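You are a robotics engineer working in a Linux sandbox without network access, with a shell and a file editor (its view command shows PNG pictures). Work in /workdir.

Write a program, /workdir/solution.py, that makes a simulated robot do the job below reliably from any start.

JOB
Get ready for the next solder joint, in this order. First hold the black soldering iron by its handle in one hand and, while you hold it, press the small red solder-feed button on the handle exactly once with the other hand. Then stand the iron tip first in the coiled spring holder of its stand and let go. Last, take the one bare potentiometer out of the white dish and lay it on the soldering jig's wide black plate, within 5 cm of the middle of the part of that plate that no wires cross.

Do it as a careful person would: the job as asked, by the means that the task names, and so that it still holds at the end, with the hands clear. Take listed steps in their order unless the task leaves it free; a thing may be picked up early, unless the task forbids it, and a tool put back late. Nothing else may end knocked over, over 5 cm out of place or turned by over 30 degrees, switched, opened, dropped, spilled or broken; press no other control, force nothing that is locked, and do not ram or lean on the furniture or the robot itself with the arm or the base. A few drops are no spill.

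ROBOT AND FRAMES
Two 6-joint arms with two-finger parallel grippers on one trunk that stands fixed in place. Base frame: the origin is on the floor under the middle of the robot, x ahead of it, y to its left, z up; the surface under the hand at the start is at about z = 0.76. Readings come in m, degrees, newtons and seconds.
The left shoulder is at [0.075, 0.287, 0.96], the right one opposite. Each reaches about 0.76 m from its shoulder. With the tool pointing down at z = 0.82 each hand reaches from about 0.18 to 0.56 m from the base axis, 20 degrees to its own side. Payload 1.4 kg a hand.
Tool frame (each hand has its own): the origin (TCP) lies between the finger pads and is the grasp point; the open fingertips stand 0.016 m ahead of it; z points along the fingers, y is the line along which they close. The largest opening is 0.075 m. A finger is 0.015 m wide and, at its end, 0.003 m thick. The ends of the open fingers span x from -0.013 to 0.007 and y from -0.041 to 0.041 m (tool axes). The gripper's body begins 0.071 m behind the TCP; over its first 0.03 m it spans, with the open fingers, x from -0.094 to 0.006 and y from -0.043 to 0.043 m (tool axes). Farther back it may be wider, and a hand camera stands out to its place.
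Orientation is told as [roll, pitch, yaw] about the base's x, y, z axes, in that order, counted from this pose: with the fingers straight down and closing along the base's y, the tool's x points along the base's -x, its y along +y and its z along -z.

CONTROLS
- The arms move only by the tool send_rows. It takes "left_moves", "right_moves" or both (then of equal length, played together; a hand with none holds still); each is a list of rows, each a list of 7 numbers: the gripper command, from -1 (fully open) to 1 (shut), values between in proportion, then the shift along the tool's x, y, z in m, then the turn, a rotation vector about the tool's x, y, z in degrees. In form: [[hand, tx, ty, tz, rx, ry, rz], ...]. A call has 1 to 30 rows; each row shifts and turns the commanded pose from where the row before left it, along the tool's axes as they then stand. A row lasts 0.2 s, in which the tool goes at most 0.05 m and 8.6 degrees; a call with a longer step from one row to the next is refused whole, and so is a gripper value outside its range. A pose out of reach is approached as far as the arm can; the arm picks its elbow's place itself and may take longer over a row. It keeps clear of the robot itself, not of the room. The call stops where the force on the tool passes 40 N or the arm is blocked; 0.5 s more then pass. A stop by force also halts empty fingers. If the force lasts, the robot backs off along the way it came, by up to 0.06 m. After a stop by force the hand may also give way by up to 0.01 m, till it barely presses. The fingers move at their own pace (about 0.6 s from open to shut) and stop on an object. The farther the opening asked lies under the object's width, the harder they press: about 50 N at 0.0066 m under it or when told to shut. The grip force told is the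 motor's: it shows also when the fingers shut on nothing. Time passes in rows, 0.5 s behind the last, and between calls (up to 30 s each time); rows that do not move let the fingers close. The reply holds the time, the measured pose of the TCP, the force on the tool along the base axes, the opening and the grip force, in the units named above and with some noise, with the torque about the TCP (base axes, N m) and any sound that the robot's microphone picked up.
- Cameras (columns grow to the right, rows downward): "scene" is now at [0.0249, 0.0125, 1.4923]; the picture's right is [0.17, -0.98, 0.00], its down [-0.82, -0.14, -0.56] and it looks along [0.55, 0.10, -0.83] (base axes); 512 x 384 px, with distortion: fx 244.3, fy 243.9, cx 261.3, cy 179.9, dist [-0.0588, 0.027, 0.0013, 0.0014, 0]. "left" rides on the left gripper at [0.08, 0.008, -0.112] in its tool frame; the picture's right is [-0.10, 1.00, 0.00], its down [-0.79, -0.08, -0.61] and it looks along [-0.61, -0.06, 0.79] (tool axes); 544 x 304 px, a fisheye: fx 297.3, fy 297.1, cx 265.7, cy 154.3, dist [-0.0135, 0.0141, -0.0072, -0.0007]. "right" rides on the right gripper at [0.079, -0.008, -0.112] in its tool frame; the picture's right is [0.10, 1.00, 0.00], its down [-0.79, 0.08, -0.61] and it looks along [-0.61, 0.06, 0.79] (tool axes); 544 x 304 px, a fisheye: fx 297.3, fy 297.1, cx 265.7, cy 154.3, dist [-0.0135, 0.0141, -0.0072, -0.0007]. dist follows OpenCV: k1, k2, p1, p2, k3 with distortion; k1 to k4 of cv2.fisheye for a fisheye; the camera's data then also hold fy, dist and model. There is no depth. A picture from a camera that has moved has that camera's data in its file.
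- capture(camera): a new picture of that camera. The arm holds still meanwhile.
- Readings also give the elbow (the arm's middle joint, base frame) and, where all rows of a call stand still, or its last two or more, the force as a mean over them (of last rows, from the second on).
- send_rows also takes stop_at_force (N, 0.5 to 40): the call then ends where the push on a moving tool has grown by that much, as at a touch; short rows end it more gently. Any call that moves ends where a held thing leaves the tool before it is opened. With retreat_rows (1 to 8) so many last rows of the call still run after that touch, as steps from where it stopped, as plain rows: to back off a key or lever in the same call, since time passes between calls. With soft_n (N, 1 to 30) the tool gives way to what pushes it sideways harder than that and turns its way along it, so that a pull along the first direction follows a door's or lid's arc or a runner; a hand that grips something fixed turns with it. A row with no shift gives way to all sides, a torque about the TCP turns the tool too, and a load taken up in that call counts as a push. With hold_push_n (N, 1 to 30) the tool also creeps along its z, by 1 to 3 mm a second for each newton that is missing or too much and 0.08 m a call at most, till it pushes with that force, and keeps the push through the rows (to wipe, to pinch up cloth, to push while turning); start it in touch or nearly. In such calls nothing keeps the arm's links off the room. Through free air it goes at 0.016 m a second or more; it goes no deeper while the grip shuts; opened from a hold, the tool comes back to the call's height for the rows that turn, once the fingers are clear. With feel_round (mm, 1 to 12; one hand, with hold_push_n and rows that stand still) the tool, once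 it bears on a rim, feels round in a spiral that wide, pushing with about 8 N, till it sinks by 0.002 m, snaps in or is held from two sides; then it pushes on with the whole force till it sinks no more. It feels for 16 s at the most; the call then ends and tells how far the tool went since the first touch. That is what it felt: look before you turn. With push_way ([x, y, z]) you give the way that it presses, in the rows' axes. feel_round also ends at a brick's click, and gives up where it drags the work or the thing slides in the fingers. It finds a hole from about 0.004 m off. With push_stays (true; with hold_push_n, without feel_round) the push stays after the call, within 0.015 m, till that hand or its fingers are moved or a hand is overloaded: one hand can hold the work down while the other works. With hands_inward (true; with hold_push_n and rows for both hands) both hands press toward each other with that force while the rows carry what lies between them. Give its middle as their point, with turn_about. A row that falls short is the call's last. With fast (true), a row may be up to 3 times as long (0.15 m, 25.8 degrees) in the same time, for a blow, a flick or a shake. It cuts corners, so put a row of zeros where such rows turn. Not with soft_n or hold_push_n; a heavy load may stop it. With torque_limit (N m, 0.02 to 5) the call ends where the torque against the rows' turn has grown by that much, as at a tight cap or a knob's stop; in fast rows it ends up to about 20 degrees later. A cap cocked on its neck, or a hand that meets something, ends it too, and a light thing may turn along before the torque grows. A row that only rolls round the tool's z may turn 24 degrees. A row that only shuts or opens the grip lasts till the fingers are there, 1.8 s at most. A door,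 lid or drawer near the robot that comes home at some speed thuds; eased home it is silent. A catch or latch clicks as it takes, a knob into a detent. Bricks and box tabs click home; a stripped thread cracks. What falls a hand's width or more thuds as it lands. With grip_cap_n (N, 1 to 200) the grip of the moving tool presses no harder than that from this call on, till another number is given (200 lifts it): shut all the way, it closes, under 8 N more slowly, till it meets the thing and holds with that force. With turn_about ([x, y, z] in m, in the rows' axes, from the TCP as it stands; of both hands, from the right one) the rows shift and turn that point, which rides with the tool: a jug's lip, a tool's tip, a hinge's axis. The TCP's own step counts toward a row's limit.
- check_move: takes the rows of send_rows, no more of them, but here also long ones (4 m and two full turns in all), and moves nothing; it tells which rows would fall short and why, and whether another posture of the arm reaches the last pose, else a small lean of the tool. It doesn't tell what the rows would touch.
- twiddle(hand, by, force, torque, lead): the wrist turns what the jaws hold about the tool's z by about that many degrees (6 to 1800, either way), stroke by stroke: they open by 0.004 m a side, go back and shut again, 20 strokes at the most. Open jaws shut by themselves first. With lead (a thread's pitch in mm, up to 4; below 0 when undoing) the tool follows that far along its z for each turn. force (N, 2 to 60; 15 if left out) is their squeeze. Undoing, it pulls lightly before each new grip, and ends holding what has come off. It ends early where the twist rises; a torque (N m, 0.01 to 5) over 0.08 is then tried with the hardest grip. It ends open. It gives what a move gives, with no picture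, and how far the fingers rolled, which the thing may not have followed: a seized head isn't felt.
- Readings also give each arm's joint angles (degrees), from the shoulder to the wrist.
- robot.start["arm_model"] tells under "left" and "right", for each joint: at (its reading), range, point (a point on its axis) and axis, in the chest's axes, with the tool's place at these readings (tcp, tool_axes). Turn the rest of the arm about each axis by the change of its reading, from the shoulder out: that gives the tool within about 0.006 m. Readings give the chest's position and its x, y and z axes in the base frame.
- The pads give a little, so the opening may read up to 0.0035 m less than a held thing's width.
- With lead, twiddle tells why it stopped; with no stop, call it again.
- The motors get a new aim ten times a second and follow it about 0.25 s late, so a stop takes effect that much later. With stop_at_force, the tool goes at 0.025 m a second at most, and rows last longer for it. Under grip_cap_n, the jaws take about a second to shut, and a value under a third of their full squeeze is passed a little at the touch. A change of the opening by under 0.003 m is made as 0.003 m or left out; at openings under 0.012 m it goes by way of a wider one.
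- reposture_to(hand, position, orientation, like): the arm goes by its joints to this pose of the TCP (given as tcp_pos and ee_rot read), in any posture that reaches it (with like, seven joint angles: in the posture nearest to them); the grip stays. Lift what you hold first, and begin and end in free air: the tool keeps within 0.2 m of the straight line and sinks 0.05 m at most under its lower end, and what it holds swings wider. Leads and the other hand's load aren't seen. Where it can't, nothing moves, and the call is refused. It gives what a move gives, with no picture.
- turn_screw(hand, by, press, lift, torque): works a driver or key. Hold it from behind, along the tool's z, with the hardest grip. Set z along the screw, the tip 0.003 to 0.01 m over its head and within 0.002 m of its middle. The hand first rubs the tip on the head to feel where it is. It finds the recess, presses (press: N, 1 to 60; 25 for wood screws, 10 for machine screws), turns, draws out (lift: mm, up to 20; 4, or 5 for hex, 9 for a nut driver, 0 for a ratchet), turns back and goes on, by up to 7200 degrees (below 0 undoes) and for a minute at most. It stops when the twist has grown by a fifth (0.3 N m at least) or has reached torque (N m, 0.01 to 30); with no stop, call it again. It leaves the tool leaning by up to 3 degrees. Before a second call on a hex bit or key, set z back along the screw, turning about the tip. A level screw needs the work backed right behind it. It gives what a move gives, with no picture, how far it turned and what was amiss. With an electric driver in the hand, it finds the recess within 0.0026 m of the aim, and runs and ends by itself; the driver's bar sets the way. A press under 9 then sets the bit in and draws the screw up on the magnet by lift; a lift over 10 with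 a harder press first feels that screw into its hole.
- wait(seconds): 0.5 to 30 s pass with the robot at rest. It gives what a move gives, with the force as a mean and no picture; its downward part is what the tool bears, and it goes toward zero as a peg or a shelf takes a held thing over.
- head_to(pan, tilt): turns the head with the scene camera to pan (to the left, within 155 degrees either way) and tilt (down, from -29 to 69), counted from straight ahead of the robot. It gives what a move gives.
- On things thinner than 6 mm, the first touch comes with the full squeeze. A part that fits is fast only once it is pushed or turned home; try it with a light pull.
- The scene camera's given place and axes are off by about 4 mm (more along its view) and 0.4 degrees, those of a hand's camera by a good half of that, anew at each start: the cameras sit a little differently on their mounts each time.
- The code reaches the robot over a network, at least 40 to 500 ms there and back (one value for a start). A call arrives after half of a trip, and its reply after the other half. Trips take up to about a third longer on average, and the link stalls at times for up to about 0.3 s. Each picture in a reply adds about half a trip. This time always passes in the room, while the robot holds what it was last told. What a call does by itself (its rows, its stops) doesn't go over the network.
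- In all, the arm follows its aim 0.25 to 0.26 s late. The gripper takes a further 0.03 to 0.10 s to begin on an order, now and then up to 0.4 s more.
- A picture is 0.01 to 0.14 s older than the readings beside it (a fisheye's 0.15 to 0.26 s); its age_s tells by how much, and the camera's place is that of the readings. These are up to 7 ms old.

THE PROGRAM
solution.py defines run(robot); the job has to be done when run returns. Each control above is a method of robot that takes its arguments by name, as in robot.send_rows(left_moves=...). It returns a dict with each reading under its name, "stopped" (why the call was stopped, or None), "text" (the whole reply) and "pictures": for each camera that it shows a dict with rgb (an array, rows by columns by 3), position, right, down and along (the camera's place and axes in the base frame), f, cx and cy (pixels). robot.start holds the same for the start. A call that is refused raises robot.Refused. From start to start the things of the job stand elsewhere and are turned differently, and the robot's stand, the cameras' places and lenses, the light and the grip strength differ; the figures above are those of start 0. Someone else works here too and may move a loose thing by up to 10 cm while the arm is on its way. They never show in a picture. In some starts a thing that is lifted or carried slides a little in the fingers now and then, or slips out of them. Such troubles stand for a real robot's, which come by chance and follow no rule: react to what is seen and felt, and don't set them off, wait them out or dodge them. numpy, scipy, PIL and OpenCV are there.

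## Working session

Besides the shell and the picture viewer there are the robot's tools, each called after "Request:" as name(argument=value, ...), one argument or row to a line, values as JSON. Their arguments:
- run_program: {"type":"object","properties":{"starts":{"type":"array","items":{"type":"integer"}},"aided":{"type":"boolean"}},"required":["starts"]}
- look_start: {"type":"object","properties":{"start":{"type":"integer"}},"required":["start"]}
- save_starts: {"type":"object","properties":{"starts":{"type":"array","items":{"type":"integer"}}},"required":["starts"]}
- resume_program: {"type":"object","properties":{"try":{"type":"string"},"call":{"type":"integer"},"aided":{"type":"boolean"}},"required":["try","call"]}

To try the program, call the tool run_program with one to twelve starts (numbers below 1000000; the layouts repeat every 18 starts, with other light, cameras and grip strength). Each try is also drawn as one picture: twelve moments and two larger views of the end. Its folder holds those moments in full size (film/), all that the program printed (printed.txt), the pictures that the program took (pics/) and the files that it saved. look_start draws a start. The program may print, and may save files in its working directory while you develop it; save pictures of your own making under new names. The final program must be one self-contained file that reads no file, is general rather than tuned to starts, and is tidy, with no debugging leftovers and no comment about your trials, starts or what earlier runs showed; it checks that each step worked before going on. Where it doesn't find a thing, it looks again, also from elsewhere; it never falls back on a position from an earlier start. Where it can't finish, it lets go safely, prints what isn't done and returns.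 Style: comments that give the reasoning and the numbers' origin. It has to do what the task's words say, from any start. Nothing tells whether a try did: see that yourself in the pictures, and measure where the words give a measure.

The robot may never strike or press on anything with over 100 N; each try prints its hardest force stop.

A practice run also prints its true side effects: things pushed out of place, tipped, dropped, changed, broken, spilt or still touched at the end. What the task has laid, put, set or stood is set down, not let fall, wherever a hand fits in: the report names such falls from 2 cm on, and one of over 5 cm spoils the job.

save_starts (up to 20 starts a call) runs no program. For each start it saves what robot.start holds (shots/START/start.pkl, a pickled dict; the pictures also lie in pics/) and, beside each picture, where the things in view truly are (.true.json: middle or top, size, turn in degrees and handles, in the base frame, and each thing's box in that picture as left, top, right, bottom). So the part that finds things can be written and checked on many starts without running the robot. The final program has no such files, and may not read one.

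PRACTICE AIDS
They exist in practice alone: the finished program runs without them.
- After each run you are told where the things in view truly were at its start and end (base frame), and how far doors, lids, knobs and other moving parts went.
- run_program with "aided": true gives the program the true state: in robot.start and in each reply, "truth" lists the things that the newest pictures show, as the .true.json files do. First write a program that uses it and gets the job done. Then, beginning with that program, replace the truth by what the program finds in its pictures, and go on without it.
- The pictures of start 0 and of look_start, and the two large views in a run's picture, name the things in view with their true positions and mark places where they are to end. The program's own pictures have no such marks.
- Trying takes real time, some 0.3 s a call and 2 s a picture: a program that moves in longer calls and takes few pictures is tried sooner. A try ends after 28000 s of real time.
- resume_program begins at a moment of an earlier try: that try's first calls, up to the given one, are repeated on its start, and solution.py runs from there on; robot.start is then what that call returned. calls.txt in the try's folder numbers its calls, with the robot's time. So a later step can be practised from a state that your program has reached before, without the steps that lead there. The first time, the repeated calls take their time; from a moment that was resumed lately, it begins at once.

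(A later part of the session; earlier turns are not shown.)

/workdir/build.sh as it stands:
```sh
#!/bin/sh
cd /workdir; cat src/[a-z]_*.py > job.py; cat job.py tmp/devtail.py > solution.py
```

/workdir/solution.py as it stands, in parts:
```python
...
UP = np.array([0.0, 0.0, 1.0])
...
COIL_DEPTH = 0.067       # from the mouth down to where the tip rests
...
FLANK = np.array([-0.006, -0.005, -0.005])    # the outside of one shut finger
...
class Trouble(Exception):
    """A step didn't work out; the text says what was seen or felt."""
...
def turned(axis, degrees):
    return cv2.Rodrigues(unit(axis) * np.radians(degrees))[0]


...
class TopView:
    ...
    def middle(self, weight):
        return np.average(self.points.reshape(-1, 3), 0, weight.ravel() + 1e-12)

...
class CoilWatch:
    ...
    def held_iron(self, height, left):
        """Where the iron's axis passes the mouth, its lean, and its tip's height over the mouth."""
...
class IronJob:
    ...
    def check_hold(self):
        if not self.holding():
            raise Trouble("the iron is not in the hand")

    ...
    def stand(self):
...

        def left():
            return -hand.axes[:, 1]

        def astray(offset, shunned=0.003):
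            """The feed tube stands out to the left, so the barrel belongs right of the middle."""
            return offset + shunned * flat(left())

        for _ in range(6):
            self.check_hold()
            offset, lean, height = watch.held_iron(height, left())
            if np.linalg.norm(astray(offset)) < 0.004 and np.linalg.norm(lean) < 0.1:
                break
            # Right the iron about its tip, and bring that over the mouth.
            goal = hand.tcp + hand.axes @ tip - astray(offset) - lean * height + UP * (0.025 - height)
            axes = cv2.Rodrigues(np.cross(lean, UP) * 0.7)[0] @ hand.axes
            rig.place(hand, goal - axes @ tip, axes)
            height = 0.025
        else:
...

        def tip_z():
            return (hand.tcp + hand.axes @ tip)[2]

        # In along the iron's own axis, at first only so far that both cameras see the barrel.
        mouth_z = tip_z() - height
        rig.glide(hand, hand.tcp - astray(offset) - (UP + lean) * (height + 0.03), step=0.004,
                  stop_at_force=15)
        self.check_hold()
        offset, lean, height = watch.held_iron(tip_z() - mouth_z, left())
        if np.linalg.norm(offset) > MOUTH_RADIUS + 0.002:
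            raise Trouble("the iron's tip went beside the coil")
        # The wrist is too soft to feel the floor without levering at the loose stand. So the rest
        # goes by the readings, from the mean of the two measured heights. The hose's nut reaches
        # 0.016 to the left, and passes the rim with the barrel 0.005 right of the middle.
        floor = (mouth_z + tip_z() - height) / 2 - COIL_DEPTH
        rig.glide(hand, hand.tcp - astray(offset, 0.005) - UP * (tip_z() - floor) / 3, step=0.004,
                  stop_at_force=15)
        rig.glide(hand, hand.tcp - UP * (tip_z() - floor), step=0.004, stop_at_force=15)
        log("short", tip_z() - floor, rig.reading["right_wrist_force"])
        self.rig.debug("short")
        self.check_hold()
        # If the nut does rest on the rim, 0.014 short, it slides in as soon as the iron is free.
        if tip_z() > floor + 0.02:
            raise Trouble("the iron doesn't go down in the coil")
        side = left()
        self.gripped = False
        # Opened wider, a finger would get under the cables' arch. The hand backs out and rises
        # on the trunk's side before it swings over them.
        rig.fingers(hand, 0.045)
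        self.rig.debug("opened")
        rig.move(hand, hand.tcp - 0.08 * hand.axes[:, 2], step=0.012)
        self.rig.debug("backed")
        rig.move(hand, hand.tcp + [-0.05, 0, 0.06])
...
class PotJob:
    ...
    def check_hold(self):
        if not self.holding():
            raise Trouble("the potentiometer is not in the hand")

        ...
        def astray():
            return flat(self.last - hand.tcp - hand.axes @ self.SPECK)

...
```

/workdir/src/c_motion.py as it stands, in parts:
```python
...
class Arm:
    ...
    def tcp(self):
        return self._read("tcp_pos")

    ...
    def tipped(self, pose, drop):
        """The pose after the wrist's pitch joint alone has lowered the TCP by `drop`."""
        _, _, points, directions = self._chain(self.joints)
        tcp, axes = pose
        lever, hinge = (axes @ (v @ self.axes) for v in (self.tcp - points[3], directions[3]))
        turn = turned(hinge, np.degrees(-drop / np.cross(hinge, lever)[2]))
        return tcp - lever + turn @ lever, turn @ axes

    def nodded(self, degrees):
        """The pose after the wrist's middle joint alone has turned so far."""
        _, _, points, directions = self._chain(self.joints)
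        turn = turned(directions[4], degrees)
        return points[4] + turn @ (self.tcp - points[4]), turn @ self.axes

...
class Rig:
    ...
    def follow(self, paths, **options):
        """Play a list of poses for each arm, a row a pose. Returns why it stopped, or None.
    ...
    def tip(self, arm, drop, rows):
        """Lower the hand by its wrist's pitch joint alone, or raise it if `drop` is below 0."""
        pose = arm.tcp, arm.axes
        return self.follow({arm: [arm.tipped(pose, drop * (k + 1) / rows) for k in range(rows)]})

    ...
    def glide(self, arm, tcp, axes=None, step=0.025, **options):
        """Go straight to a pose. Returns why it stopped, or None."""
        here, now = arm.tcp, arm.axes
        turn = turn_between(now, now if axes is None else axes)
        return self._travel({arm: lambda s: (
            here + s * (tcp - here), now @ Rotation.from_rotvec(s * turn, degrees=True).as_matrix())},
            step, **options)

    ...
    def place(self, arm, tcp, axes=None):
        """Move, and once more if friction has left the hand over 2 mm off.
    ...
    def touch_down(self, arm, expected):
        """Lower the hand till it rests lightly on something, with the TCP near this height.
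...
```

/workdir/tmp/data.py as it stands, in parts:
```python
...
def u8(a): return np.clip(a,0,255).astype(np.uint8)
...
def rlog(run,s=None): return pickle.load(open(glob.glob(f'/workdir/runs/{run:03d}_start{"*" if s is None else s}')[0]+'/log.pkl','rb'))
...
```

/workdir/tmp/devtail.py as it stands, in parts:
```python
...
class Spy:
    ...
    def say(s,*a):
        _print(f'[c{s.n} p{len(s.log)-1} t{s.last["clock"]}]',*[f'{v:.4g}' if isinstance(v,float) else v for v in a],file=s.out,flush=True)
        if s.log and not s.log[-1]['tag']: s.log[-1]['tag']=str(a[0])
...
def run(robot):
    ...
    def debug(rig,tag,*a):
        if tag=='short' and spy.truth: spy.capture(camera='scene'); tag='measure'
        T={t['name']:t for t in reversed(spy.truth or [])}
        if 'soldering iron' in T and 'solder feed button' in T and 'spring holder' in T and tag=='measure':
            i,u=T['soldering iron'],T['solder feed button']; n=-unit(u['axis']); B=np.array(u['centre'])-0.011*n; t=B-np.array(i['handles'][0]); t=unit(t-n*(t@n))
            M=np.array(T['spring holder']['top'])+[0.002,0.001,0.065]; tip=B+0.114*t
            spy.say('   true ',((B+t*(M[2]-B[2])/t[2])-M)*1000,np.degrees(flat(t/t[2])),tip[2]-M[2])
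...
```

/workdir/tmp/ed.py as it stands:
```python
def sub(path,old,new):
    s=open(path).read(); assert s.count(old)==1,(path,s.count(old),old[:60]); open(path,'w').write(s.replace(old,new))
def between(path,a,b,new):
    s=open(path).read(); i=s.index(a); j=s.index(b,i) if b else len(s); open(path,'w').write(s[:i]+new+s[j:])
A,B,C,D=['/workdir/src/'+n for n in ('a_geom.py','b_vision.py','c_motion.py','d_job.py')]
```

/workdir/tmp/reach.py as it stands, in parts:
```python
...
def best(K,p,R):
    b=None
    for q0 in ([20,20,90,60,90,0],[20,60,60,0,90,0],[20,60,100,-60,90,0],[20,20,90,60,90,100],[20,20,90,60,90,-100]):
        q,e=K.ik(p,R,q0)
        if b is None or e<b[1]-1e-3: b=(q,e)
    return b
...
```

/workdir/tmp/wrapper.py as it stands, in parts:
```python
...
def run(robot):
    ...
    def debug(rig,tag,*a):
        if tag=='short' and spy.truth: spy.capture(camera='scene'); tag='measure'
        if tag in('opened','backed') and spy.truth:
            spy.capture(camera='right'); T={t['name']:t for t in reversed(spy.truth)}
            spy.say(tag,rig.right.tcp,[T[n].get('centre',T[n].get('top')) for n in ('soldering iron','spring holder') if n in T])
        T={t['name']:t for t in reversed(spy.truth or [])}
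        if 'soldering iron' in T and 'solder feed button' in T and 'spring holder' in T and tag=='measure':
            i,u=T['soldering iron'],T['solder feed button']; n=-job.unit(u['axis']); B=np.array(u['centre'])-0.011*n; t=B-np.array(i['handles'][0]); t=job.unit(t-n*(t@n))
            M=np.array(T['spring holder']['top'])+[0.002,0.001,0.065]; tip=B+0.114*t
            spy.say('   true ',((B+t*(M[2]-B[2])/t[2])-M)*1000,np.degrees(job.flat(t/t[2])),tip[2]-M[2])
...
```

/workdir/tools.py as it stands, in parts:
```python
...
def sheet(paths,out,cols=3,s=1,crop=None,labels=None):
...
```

View /workdir/tmp/a.png

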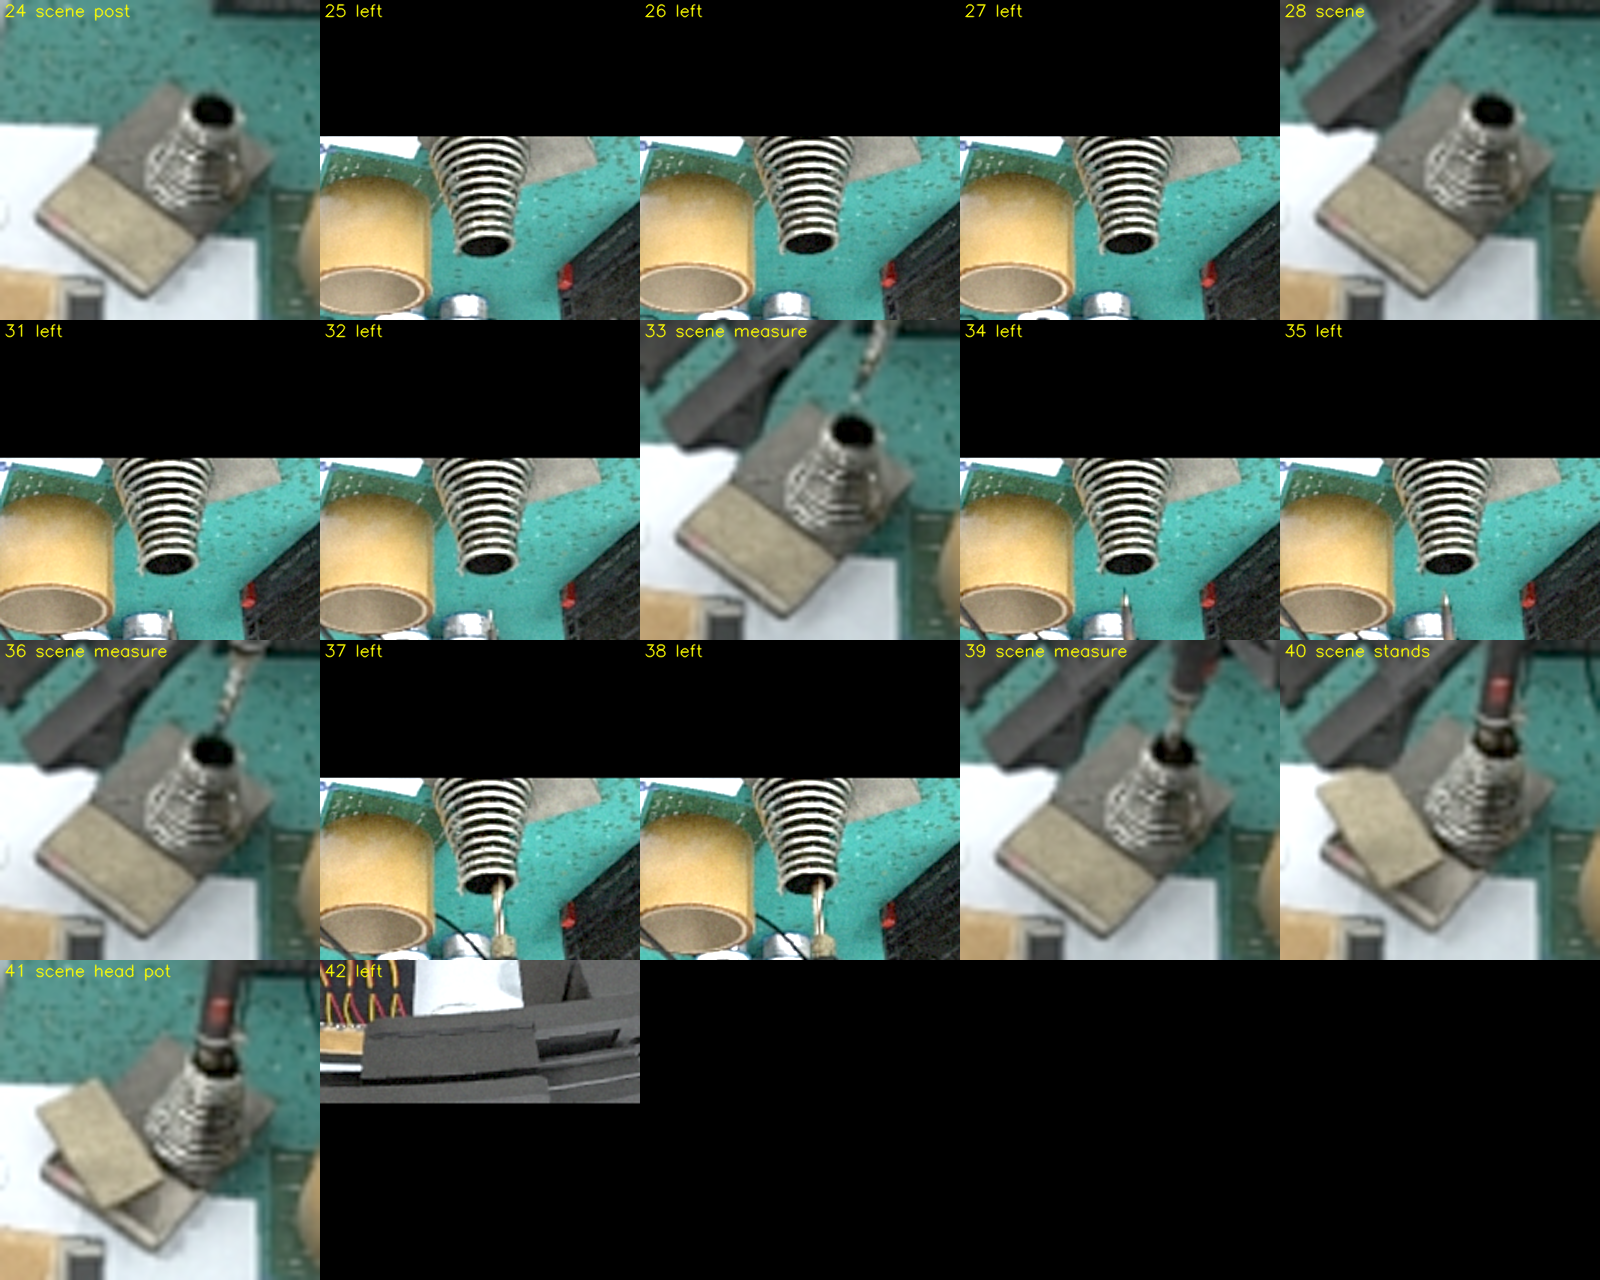

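```bash
cd /workdir && for r in 036 033; do for d in runs/${r}_start*; do echo "== $d"; grep -h 'measure\|true \|short\|stands' $d/dev.txt | tail -$([ $r = 036 ] && echo 4 || echo 7) | cut -c1-130; done; done
```

```text
== runs/036_start54
[c132 p38 t192.6] measure [-0.9  1.4  0. ] [ 1.6 -1.7  0. ] 0.02481 match [0.84 0.91] [0.0258 0.0344]
[c137 p41 t200.2] measure [-0.5  5.2  0. ] [-0.3 -1.5  0. ] -0.01236 match [0.86 0.87] [-0.0145 -0.0096]
[c139 p41 t206.7] short 0.0008039 [0.2, -0.6, 2.5]
[c144 p42 t216.7] stands -0.006408 -4.566 -0.05979 0.7998366
== runs/036_start55
[c103 p31 t120.0] measure [-1.5  2.4  0. ] [-1.3  0.9  0. ] 0.02337 match [0.8  0.83] [0.0209 0.0146]
[c108 p34 t125.7] measure [-1.1  8.7  0. ] [ 0.5 -4.7  0. ] -0.02672 match [0.82 0.83] [-0.0302 -0.0237]
[c110 p34 t129.9] short 0.001317 [-0.2, 0.4, 2.8]
[c115 p35 t138.3] stands 0.001112 -6.447 -0.06131 0.82330483
== runs/036_start56
[c152 p54 t174.8] measure [1.  0.1 0. ] [-1.8  3.4  0. ] 0.02882 match [0.81 0.66] [0.0259 0.0036]
[c157 p57 t180.5] measure [0.4 5.2 0. ] [-0.6 -1.6  0. ] -0.02245 match [0.81 0.74] [-0.0244 -0.0252]
[c159 p57 t185.0] short 0.001264 [-1.8, 0.8, 3.2]
[c164 p58 t193.7] stands -0.006183 -2.996 -0.066 0.67541033
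== runs/036_start57
[c149 p37 t172.4] measure [-0.3 -0.6  0. ] [-0.5  1.4  0. ] 0.02759 match [0.84 0.85] [0.0266 0.029 ]
[c154 p40 t177.6] measure [2.7 4.5 0. ] [-0.3 -2.1  0. ] -0.01861 match [0.85 0.85] [-0.0196 -0.0103]
[c156 p40 t181.9] short 0.0009561 [-0.2, -0.3, 0.9]
[c161 p41 t190.2] stands -0.003281 -6.894 -0.06673 0.8627586
== runs/036_start58
[c119 p42 t144.7] measure [-2.2  2.5  0. ] [ 0.7 -0.8  0. ] 0.02248 match [0.87 0.79] [0.0215 0.0263]
[c124 p45 t151.0] measure [0.1 1.8 0. ] [-0.6  2.1  0. ] -0.03045 match [0.86 0.79] [-0.0319 -0.0238]
[c126 p45 t155.9] short 0.001565 [-0.2, -1.0, 1.9]
[c131 p46 t165.0] stands 0.0004379 -15.19 -0.07097 0.7888837
== runs/036_start59
[c98 p28 t127.0] measure [-2.1  1.7  0. ] [-0.8 -0.9  0. ] 0.02338 match [0.86 0.85] [0.0221 0.0237]
[c103 p31 t133.1] measure [5.2 3.3 0. ] [-4.2 -0.6  0. ] -0.02185 match [0.8  0.87] [-0.0223 -0.0214]
[c105 p31 t137.9] short 0.004387 [2.1, 0.0, 0.6]
[c110 p32 t147.0] stands -0.004085 -11.82 -0.05772 0.8649283
== runs/036_start60
[c88 p24 t139.8] measure [0.5 0.2 0. ] [-0.4  1.2  0. ] 0.05266 match [0.8  0.81] [0.0513 0.0458]
[c93 p27 t148.8] measure [-0. 10.  0.] [ 2.1 -7.7  0. ] -0.02344 match [0.74 0.88] [-0.0261 -0.0273]
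[c95 p27 t154.7] short 0.01813 [-6.5, -1.1, 7.9]
[c100 p28 t165.0] stands -7.582e-05 -10.53 -0.06694 0.73573864
== runs/036_start61
[c111 p35 t133.3] measure [-2.9 -0.6  0. ] [0.7 0.2 0. ] 0.02233 match [0.85 0.89] [0.0219 0.0258]
[c116 p38 t139.3] measure [5.8 1.6 0. ] [-5.   3.8  0. ] -0.0208 match [0.81 0.87] [-0.022  -0.0166]
[c118 p38 t144.3] short 0.001248 [-0.8, -1.0, 1.4]
[c123 p39 t153.2] stands -0.002785 -8.388 -0.05794 0.8750164
== runs/036_start62
[c103 p31 t130.0] measure [-3.7  2.7  0. ] [ 0.5 -0.7  0. ] 0.02164 match [0.86 0.84] [0.0201 0.0099]
[c108 p34 t136.1] measure [0.3 2.1 0. ] [ 1.  -1.3  0. ] -0.02634 match [0.82 0.83] [-0.0268 -0.0224]
[c110 p34 t141.1] short 0.009716 [-1.3, -1.1, 4.7]
[c115 p35 t150.3] stands -0.003606 -6.375 -0.08144 0.77405006
== runs/036_start63
[c174 p58 t179.1] measure [-4.8  4.3  0. ] [ 1.5 -1.5  0. ] 0.02689 match [0.85 0.86] [0.0251 0.0305]
[c179 p61 t184.8] measure [5.2 7.7 0. ] [-0.5 -3.   0. ] -0.01114 match [0.86 0.89] [-0.012  -0.0008]
[c181 p61 t190.1] short 0.002246 [-0.5, 0.0, 1.5]
[c186 p62 t199.0] stands -0.002838 -9.078 -0.05661 0.8824681
== runs/036_start64
[c107 p36 t115.2] measure [-4.8  1.3  0. ] [ 1.2 -0.7  0. ] 0.02224 match [0.83 0.91] [0.0215 0.017 ]
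[c112 p39 t120.5] measure [0.6 5.8 0. ] [ 3.5 -4.6  0. ] -0.03149 match [0.82 0.89] [-0.0329 -0.0176]
[c114 p39 t124.5] short 0.01082 [-4.7, -1.9, 6.2]
[c119 p40 t132.9] stands -0.0006132 -3.207 -0.06415 0.8174152
== runs/036_start65
[c99 p30 t134.2] measure [-4.2  1.2  0. ] [ 0.3 -0.3  0. ] 0.02362 match [0.76 0.9 ] [0.0227 0.0244]
[c104 p33 t140.7] measure [4.2 3.4 0. ] [-0.9  0.2  0. ] -0.01317 match [0.79 0.9 ] [-0.0147 -0.0096]
[c106 p33 t146.4] short 0.002709 [-0.2, 0.5, 2.0]
[c111 p34 t155.9] stands -0.001068 -2.917 -0.05544 0.85924256
== runs/033_start22
[c235 p82 t285.8] measure [-1.7  5.4  0. ] [ 1.8 -3.9  0. ] 0.02285 match [0.84 0.8 ] [0.0232 0.0281]
[c235 p82 t285.8]    true  [-1.095   1.7094  0.    ] [ 0.2491 -0.3044  0.    ] 0.026
[c240 p85 t291.0] measure [-1.6  2.9  0. ] [-1.2 -0.1  0. ] -0.02751 match [0.81 0.86] [-0.0295 -0.0206]
[c240 p85 t291.0]    true  [-3.7438  2.5023  0.    ] [ 0.8094 -0.9893  0.    ] -0.02497
[c242 p85 t294.8] short 0.006873 [-0.5, -0.1, 2.4]
[c243 p86 t294.8]    true  [1.5786 2.4694 0.    ] [-1.1224 -0.4401  0.    ] -0.05676
[c250 p89 t303.5] stands 0.0008976 -7.205 -0.08182 0.81984854
== runs/033_start25
[c217 p60 t322.2] measure [-1.7  1.3  0. ] [0.  0.2 0. ] 0.02266 match [0.86 0.88] [0.0215 0.0307]
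[c217 p60 t322.2]    true  [-1.9802 -1.8417  0.    ] [3.0579 1.7338 0.    ] 0.02155
[c222 p63 t329.7] measure [1.6 5.1 0. ] [ 2.3 -3.5  0. ] -0.02644 match [0.85 0.88] [-0.0272 -0.0184]
[c222 p63 t329.7]    true  [1.7751 0.7091 0.    ] [3.671  1.0371 0.    ] -0.02841
[c224 p63 t335.4] short 0.01138 [-4.4, -0.4, 4.5]
[c225 p64 t335.4]    true  [0.7097 4.6334 0.    ] [2.4269 0.7402 0.    ] -0.05633
[c232 p67 t347.7] stands 0.002324 -4.821 -0.0762 0.87647057
== runs/033_start32
[c125 p39 t148.2] measure [-0.7  4.9  0. ] [-0.9 -0.7  0. ] 0.02804 match [0.77 0.83] [0.0257 0.0265]
[c125 p39 t148.2]    true  [-3.4305  2.6282  0.    ] [ 3.9745 -0.8964  0.    ] 0.02285
[c130 p42 t153.7] measure [4.4 6.2 0. ] [-3.  -2.4  0. ] -0.01547 match [0.8  0.85] [-0.0168 -0.0139]
[c130 p42 t153.7]    true  [3.6525 1.7329 0.    ] [ 2.0292 -1.3358  0.    ] -0.01801
[c132 p42 t158.5] short 0.01361 [-2.3, -0.8, 4.6]
[c133 p43 t158.5]    true  [0.4674 2.7597 0.    ] [ 0.4114 -2.0601  0.    ] -0.0557
[c140 p46 t168.2] stands -0.001628 -4.387 -0.06786 0.84650195
== runs/033_start37
[c136 p45 t169.7] measure [1.1 1.7 0. ] [-0.1  0.2  0. ] 0.02805 match [0.83 0.78] [0.0271 0.0191]
[c136 p45 t169.7]    true  [-0.1468 -1.7063  0.    ] [-2.2399  1.4303  0.    ] 0.02734
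[c141 p48 t175.8] measure [3.5 7.  0. ] [-0.2 -3.2  0. ] -0.01705 match [0.85 0.86] [-0.0191 -0.0188]
[c141 p48 t175.8]    true  [2.5814 2.5155 0.    ] [-3.188   0.7887  0.    ] -0.01937
[c143 p48 t180.9] short 0.0006329 [0.1, 1.2, 0.3]
[c144 p49 t180.9]    true  [-2.6817  1.5979  0.    ] [-3.6132  1.4706  0.    ] -0.0663
[c151 p52 t190.5] stands -0.008139 -2.729 -0.08355 0.7370265
== runs/033_start39
[c126 p40 t135.8] measure [-2.6  1.7  0. ] [-0.1 -0.4  0. ] 0.02737 match [0.87 0.9 ] [0.0261 0.0221]
[c126 p40 t135.8]    true  [-2.2896 -1.6769  0.    ] [-0.9278  1.1163  0.    ] 0.02504
[c131 p43 t140.9] measure [6.7 3.5 0. ] [-3.5  0.8  0. ] -0.01397 match [0.85 0.88] [-0.0147 -0.0088]
[c131 p43 t140.9]    true  [4.7233 1.935  0.    ] [-2.4567  1.1837  0.    ] -0.01565
[c133 p43 t145.5] short 0.00342 [1.0, 0.3, 0.6]
[c134 p44 t145.5]    true  [-4.4915  4.1006  0.    ] [-2.3873  1.0817  0.    ] -0.06466
[c141 p47 t154.2] stands -0.004131 -3.355 -0.07416 0.85679406
== runs/033_start41
[c123 p39 t146.4] measure [-2.8  5.4  0. ] [ 1.6 -3.1  0. ] 0.02521 match [0.81 0.81] [0.0247 0.0238]
[c123 p39 t146.4]    true  [-7.2248  3.1399  0.    ] [ 3.003  -0.6424  0.    ] 0.02283
[c128 p42 t151.7] measure [0.4 6.9 0. ] [ 3.6 -6.   0. ] -0.026 match [0.78 0.85] [-0.0267 -0.0169]
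[c128 p42 t151.7]    true  [-0.0143  2.1481  0.    ] [ 1.9285 -0.3516  0.    ] -0.02615
[c130 p42 t155.8] short 0.01098 [-2.1, 0.1, 3.9]
[c131 p43 t155.8]    true  [0.5083 4.0666 0.    ] [ 1.3088 -1.3275  0.    ] -0.05594
[c138 p46 t165.1] stands 0.004228 -5.716 -0.06881 0.8178395
== runs/033_start43
[c125 p39 t164.1] measure [-3.5 -1.   0. ] [-0.1  1.4  0. ] 0.02229 match [0.86 0.74] [0.0208 0.0025]
[c125 p39 t164.1]    true  [-3.4768 -3.6607  0.    ] [1.543  2.5716 0.    ] 0.02061
[c130 p42 t170.1] measure [5.7 4.3 0. ] [-1.7 -0.3  0. ] -0.01133 match [0.85 0.82] [-0.0122 -0.007 ]
[c130 p42 t170.1]    true  [3.9766 1.2135 0.    ] [0.6749 1.8201 0.    ] -0.01427
[c132 p42 t175.3] short 0.002113 [-0.4, -0.8, 1.4]
[c133 p43 t175.3]    true  [-2.1704  6.3282  0.    ] [0.3219 1.3349 0.    ] -0.06619
[c140 p46 t185.1] stands -0.004407 -6.239 -0.0607 0.76082814
== runs/033_start44
[c118 p36 t166.1] measure [0.3 1.2 0. ] [-2.4  1.5  0. ] 0.04923 match [0.87 0.82] [0.0462 0.0429]
[c118 p36 t166.1]    true  [-5.0295  3.8233  0.    ] [-1.7648 -0.4989  0.    ] 0.04939
[c123 p39 t173.7] measure [-0.7  3.8  0. ] [-2.3  0.2  0. ] -0.02673 match [0.87 0.86] [-0.0291 -0.0308]
[c123 p39 t173.7]    true  [-2.6461  3.5466  0.    ] [-1.584  -0.7515  0.    ] -0.02662
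[c125 p39 t178.5] short 0.0006993 [-1.2, 0.0, 1.2]
[c126 p40 t178.5]    true  [-2.9374  2.7703  0.    ] [-2.5149 -0.4393  0.    ] -0.06545
[c133 p43 t188.9] stands -0.003792 -6.24 -0.06829 0.816894
== runs/033_start47
[c154 p45 t214.3] measure [-1.6  0.   0. ] [-0.7  0.1  0. ] 0.02235 match [0.74 0.91] [0.022  0.0249]
[c154 p45 t214.3]    true  [-4.5623 -1.0228  0.    ] [1.6034 0.1169 0.    ] 0.02282
[c159 p48 t221.2] measure [3.4 2.7 0. ] [-0.2 -0.3  0. ] -0.01581 match [0.79 0.9 ] [-0.0168 -0.0068]
[c159 p48 t221.2]    true  [ 2.5196 -0.3771  0.    ] [0.4417 0.3752 0.    ] -0.0171
[c161 p48 t226.9] short 0.0009539 [-1.9, -0.8, 2.8]
[c162 p49 t226.9]    true  [-3.7589  2.5213  0.    ] [ 1.2269 -0.3157  0.    ] -0.06608
[c169 p52 t238.1] stands -0.0009062 -3.515 -0.05737 0.8191619
== runs/033_start5
[c117 p35 t139.4] measure [0.7 0.6 0. ] [-1.8  0.1  0. ] 0.01877 match [0.82 0.79] [0.0179 0.0199]
[c117 p35 t139.4]    true  [-2.9548 -0.4499  0.    ] [0.7216 0.9441 0.    ] 0.0178
[c122 p38 t144.3] measure [0.8 2.9 0. ] [-3.  -0.1  0. ] -0.02346 match [0.74 0.81] [-0.025  -0.0255]
[c122 p38 t144.3]    true  [-0.0631  0.0114  0.    ] [-0.1851  1.16    0.    ] -0.02609
[c124 p38 t148.4] short 0.001776 [-1.1, 0.6, 1.6]
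[c125 p39 t148.4]    true  [-2.1792  2.8044  0.    ] [-0.2009  1.1802  0.    ] -0.06608
[c132 p42 t157.0] stands -0.005664 -9.7 -0.0576 0.8081475
== runs/033_start50
[c125 p40 t156.2] measure [-1.9 -0.4  0. ] [-1.4  2.5  0. ] 0.01881 match [0.85 0.87] [0.0163 0.023 ]
[c125 p40 t156.2]    true  [-4.4679 -0.6978  0.    ] [3.3756 1.4317 0.    ] 0.01357
[c130 p43 t161.7] measure [4.8 1.8 0. ] [-1.4  0.1  0. ] -0.01602 match [0.8  0.81] [-0.0157 -0.0048]
[c130 p43 t161.7]    true  [ 2.2094 -1.3455  0.    ] [2.3231 1.719  0.    ] -0.01941
[c132 p43 t166.6] short 0.01358 [-3.7, -0.7, 4.9]
[c133 p44 t166.6]    true  [-0.3146  3.2441  0.    ] [1.2444 0.3622 0.    ] -0.05619
[c140 p47 t176.6] stands -0.004482 -5.542 -0.05991 0.83111376
== runs/033_start52
[c121 p37 t155.7] measure [-0.4  3.6  0. ] [ 2.2 -0.4  0. ] 0.04202 match [0.83 0.81] [0.0418 0.056 ]
[c121 p37 t155.7]    true  [-1.0973  0.0742  0.    ] [4.98   0.4858 0.    ] 0.03866
[c126 p40 t162.5] measure [0.1 7.7 0. ] [ 4.9 -5.3  0. ] -0.02773 match [0.78 0.85] [-0.0291 -0.02  ]
[c126 p40 t162.5]    true  [2.793  0.9885 0.    ] [5.1677 0.3505 0.    ] -0.03331
[c128 p40 t167.0] short 0.01415 [-4.8, -1.5, 6.3]
[c129 p41 t167.0]    true  [0.4321 3.1661 0.    ] [ 5.2365 -0.3946  0.    ] -0.05518
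[c136 p44 t176.8] stands -0.004486 -3.875 -0.05928 0.8420802
```

```bash
cd /workdir/tmp && python - <<'EOF'
from data import *
A=[];lab=[]
for s in (57,56,65,63,59,60):
    M=rlog(36,s); idx=[i for i,e in enumerate(M) if e['tag']=='hover']
    for i in (idx if s==57 else idx[-1:]):
        j=max(k for k in range(i) if M[k]['cam']=='left')
        for k in (j,i):
            A.append(u8((M[k]['pic']['rgb'][20:260,110:430]/255.)**0.55*290)); lab.append(f"{s} {k} {M[k]['cam']}")
sheet(A,'a.png',4,1.2,None,lab)
EOF
```

```text
(no output)
```

View /workdir/tmp/a.png

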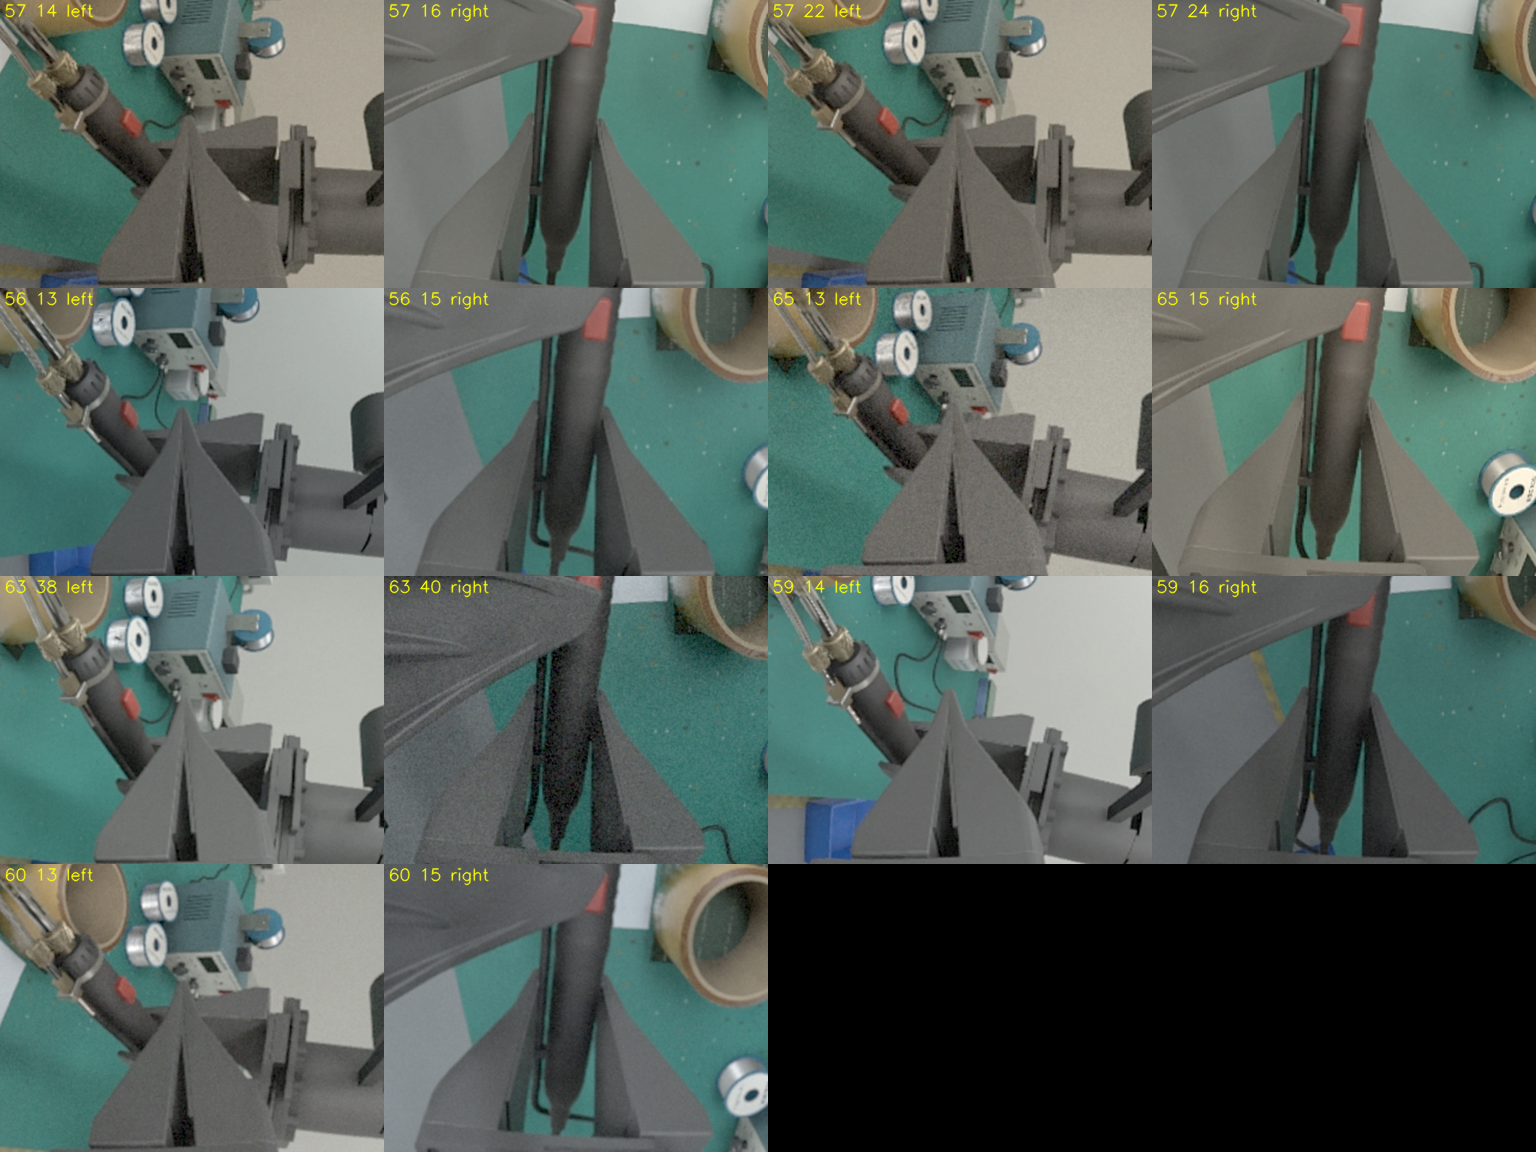

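```bash
cd /workdir && python - <<'EOF'
import sys; sys.path.insert(0,'tmp')
from ed import *
between(D,'''        for _ in range(6):
            self.check_hold()
            offset, lean, height = watch.held_iron(height, left())''','''        def tip_z():''','''        # The mouth leaves the tip 0.009 of room, so a wrist that keeps overshooting may settle
        # for less than the best.
        for slack in (0.004, 0.004, 0.005, 0.006, 0.007, 0.007):
            self.check_hold()
            offset, lean, height = watch.held_iron(height, left())
            upright_enough = np.linalg.norm(lean) < 0.1
            if np.linalg.norm(astray(offset)) < slack and upright_enough:
                break
            # Bring the tip over the mouth, and right the iron about it if need be: small turns
            # of the wrist come out twice as large as they are told.
            goal = hand.tcp + hand.axes @ tip - astray(offset) - lean * height + UP * (0.025 - height)
            axes = hand.axes
            if np.linalg.norm(lean) > 0.06:
                axes = cv2.Rodrigues(np.cross(lean, UP) * 0.5)[0] @ axes
            rig.place(hand, goal - axes @ tip, axes)
            height = 0.025
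        else:
            raise Trouble("the iron's tip didn't come over the coil's mouth")

''')
between(D,'''        # The wrist is too soft to feel the floor without levering''','''        side = left()''','''        # The hose's nut reaches 0.016 to the left, and passes the rim only with the barrel well
        # right of the middle. If it does rest on the rim, 0.01 short, it slides in once the iron
        # is free, whereas a push would tip the light stand. So the last part goes by feel.
        floor = (mouth_z + tip_z() - height) / 2 - COIL_DEPTH    # by both measured heights
        rig.glide(hand, hand.tcp - astray(offset, 0.007) - UP * max(tip_z() - floor - 0.028, 0.006),
                  step=0.003, stop_at_force=15)
        rig.touch_down(hand, hand.tcp[2] - tip_z() + floor + 0.007)
        log("short", tip_z() - floor, rig.reading["right_wrist_force"])
        self.rig.debug("short")
        self.check_hold()
''')
sub(D,'''            upright_enough = np.linalg.norm(lean) < 0.1
            if np.linalg.norm(astray(offset)) < slack and upright_enough:''','''            if np.linalg.norm(astray(offset)) < slack and np.linalg.norm(lean) < 0.1:''')
EOF
cat > tmp/lab.py <<'EOF'

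# ---- press lab
class Lab(IronJob):
    def _stroke(self, button, axes):
        rig, presser, holder = self.rig, self.rig.left, self.hand
        rel=(button-holder.tcp)@holder.axes
        def trav(): return ([round(t['now']*1000,1) for t in rig.reading.get('truth',[]) if t['name']=='solder feed button'] or [-1])[0]
        rig.robot.capture(camera='right')
        log('joints',presser.joints,holder.joints)
        NEAR=np.array([-0.003,-0.004,0.004])
        def oriented(dip,roll):
            a=turned(axes[:,0],dip*(1 if (turned(axes[:,0],1)@axes)[2,2]<axes[2,2] else -1))@axes
            return turned(a[:,2],roll)@a
        K=[('K2',NEAR,7,0),('K1',NEAR,0,0),('K0',FLANK,0,0),('K3',NEAR,7,7),('K4',NEAR,7,-7)]
        for rep in range(2):
          for k,(name,point,dip,roll) in enumerate(K):
            rows=1 if (k+rep)%2==0 else 3
            c0=rig.clicks; a=oriented(dip,roll)
            touch=holder.tcp+holder.axes@rel+0.005*UP-a@point,a
            if rep or k:
                base=holder.tcp,holder.axes
                rig.follow({holder:[holder.nodded(n) for n in (3,3,1,-0.7)]})
                touch=holder.tcp+holder.axes@rel+0.005*UP-a@point,a
            rig.place(presser,*presser.tipped(touch,-0.02)); self.check_hold()
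            top=presser.tcp[2]; drop=top-touch[0][2]
            rig.tip(presser,drop,12); h=[presser.tcp[2]]; tr=[trav()]
            while len(h)<16 and rig.clicks==c0 and (len(h)<3 or h[-3]-h[-1]>0.00075):
                rig.tip(presser,0.0015,2); drop+=0.0015; h.append(presser.tcp[2]); tr.append(trav())
            c1=rig.clicks; r0=holder.tcp; l0=presser.tcp
            rig.tip(presser,0.024,rows); c2=rig.clicks; t=trav(); r1=holder.tcp; l1=presser.tcp
            if rep==0: rig.robot.capture(camera='right')
            rig.tip(presser,-drop-0.03,4); c3=rig.clicks
            log('S',name,'rows',rows,'clicks',c1-c0,c2-c1,c3-c2,'travel',t,'right',((r1-r0)*1000).round(1),'left',((l1-l0)*1000).round(1),'h',((np.array(h)-touch[0][2])*1000).round(1).tolist(),tr,'xz',round(a[2,0],2))
        self.presses=1
IronJob=Lab
class PotJob:
    NAME='x'
    def __init__(s,rig): pass
    def attempt(s): pass
def _dbg(rig,tag):
    T={t['name']:t for t in reversed(rig.reading.get('truth',[]))}
    log(tag,{n:T[n].get('centre',T[n].get('top')) for n in ('soldering iron','spring holder','tip sponge','iron stand') if n in T})
EOF
python - <<'EOF'
s=open('/workdir/tmp/devtail.py').read()
s=s.replace("""        if tag=='short' and spy.truth: spy.capture(camera='scene'); tag='measure'
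""","""        if tag in('opened','backed') and spy.truth:
            T={t['name']:t for t in reversed(rig.reading.get('truth',[]))}
            spy.say(tag,{n:T[n].get('centre',T[n].get('top')) for n in ('soldering iron','spring holder','tip sponge','iron stand') if n in T})
        if tag=='short' and spy.truth: spy.capture(camera='scene'); tag='measure'
""")
open('/workdir/tmp/devtail.py','w').write(s)
EOF
./build.sh && cat tmp/lab.py >> solution.py && python -c "import solution" && sed -n '/def touch_down/,/def fingers/p' src/c_motion.py | head -5
```

```text
    def touch_down(self, arm, expected):
        """Lower the hand till it rests lightly on something, with the TCP near this height.

        Joint friction drowns a light touch in the force reading, but not in the height: two
        steps of 0.0022 lower a free hand by 0.002 and more, a resting one by under 0.001.
```

```bash
cd /workdir && sed -i 's/while len(h)<16/while len(h)<22/' tmp/lab.py && ./build.sh && cat tmp/lab.py >> solution.py && python -c "import solution"
```

```text
(no output)
```

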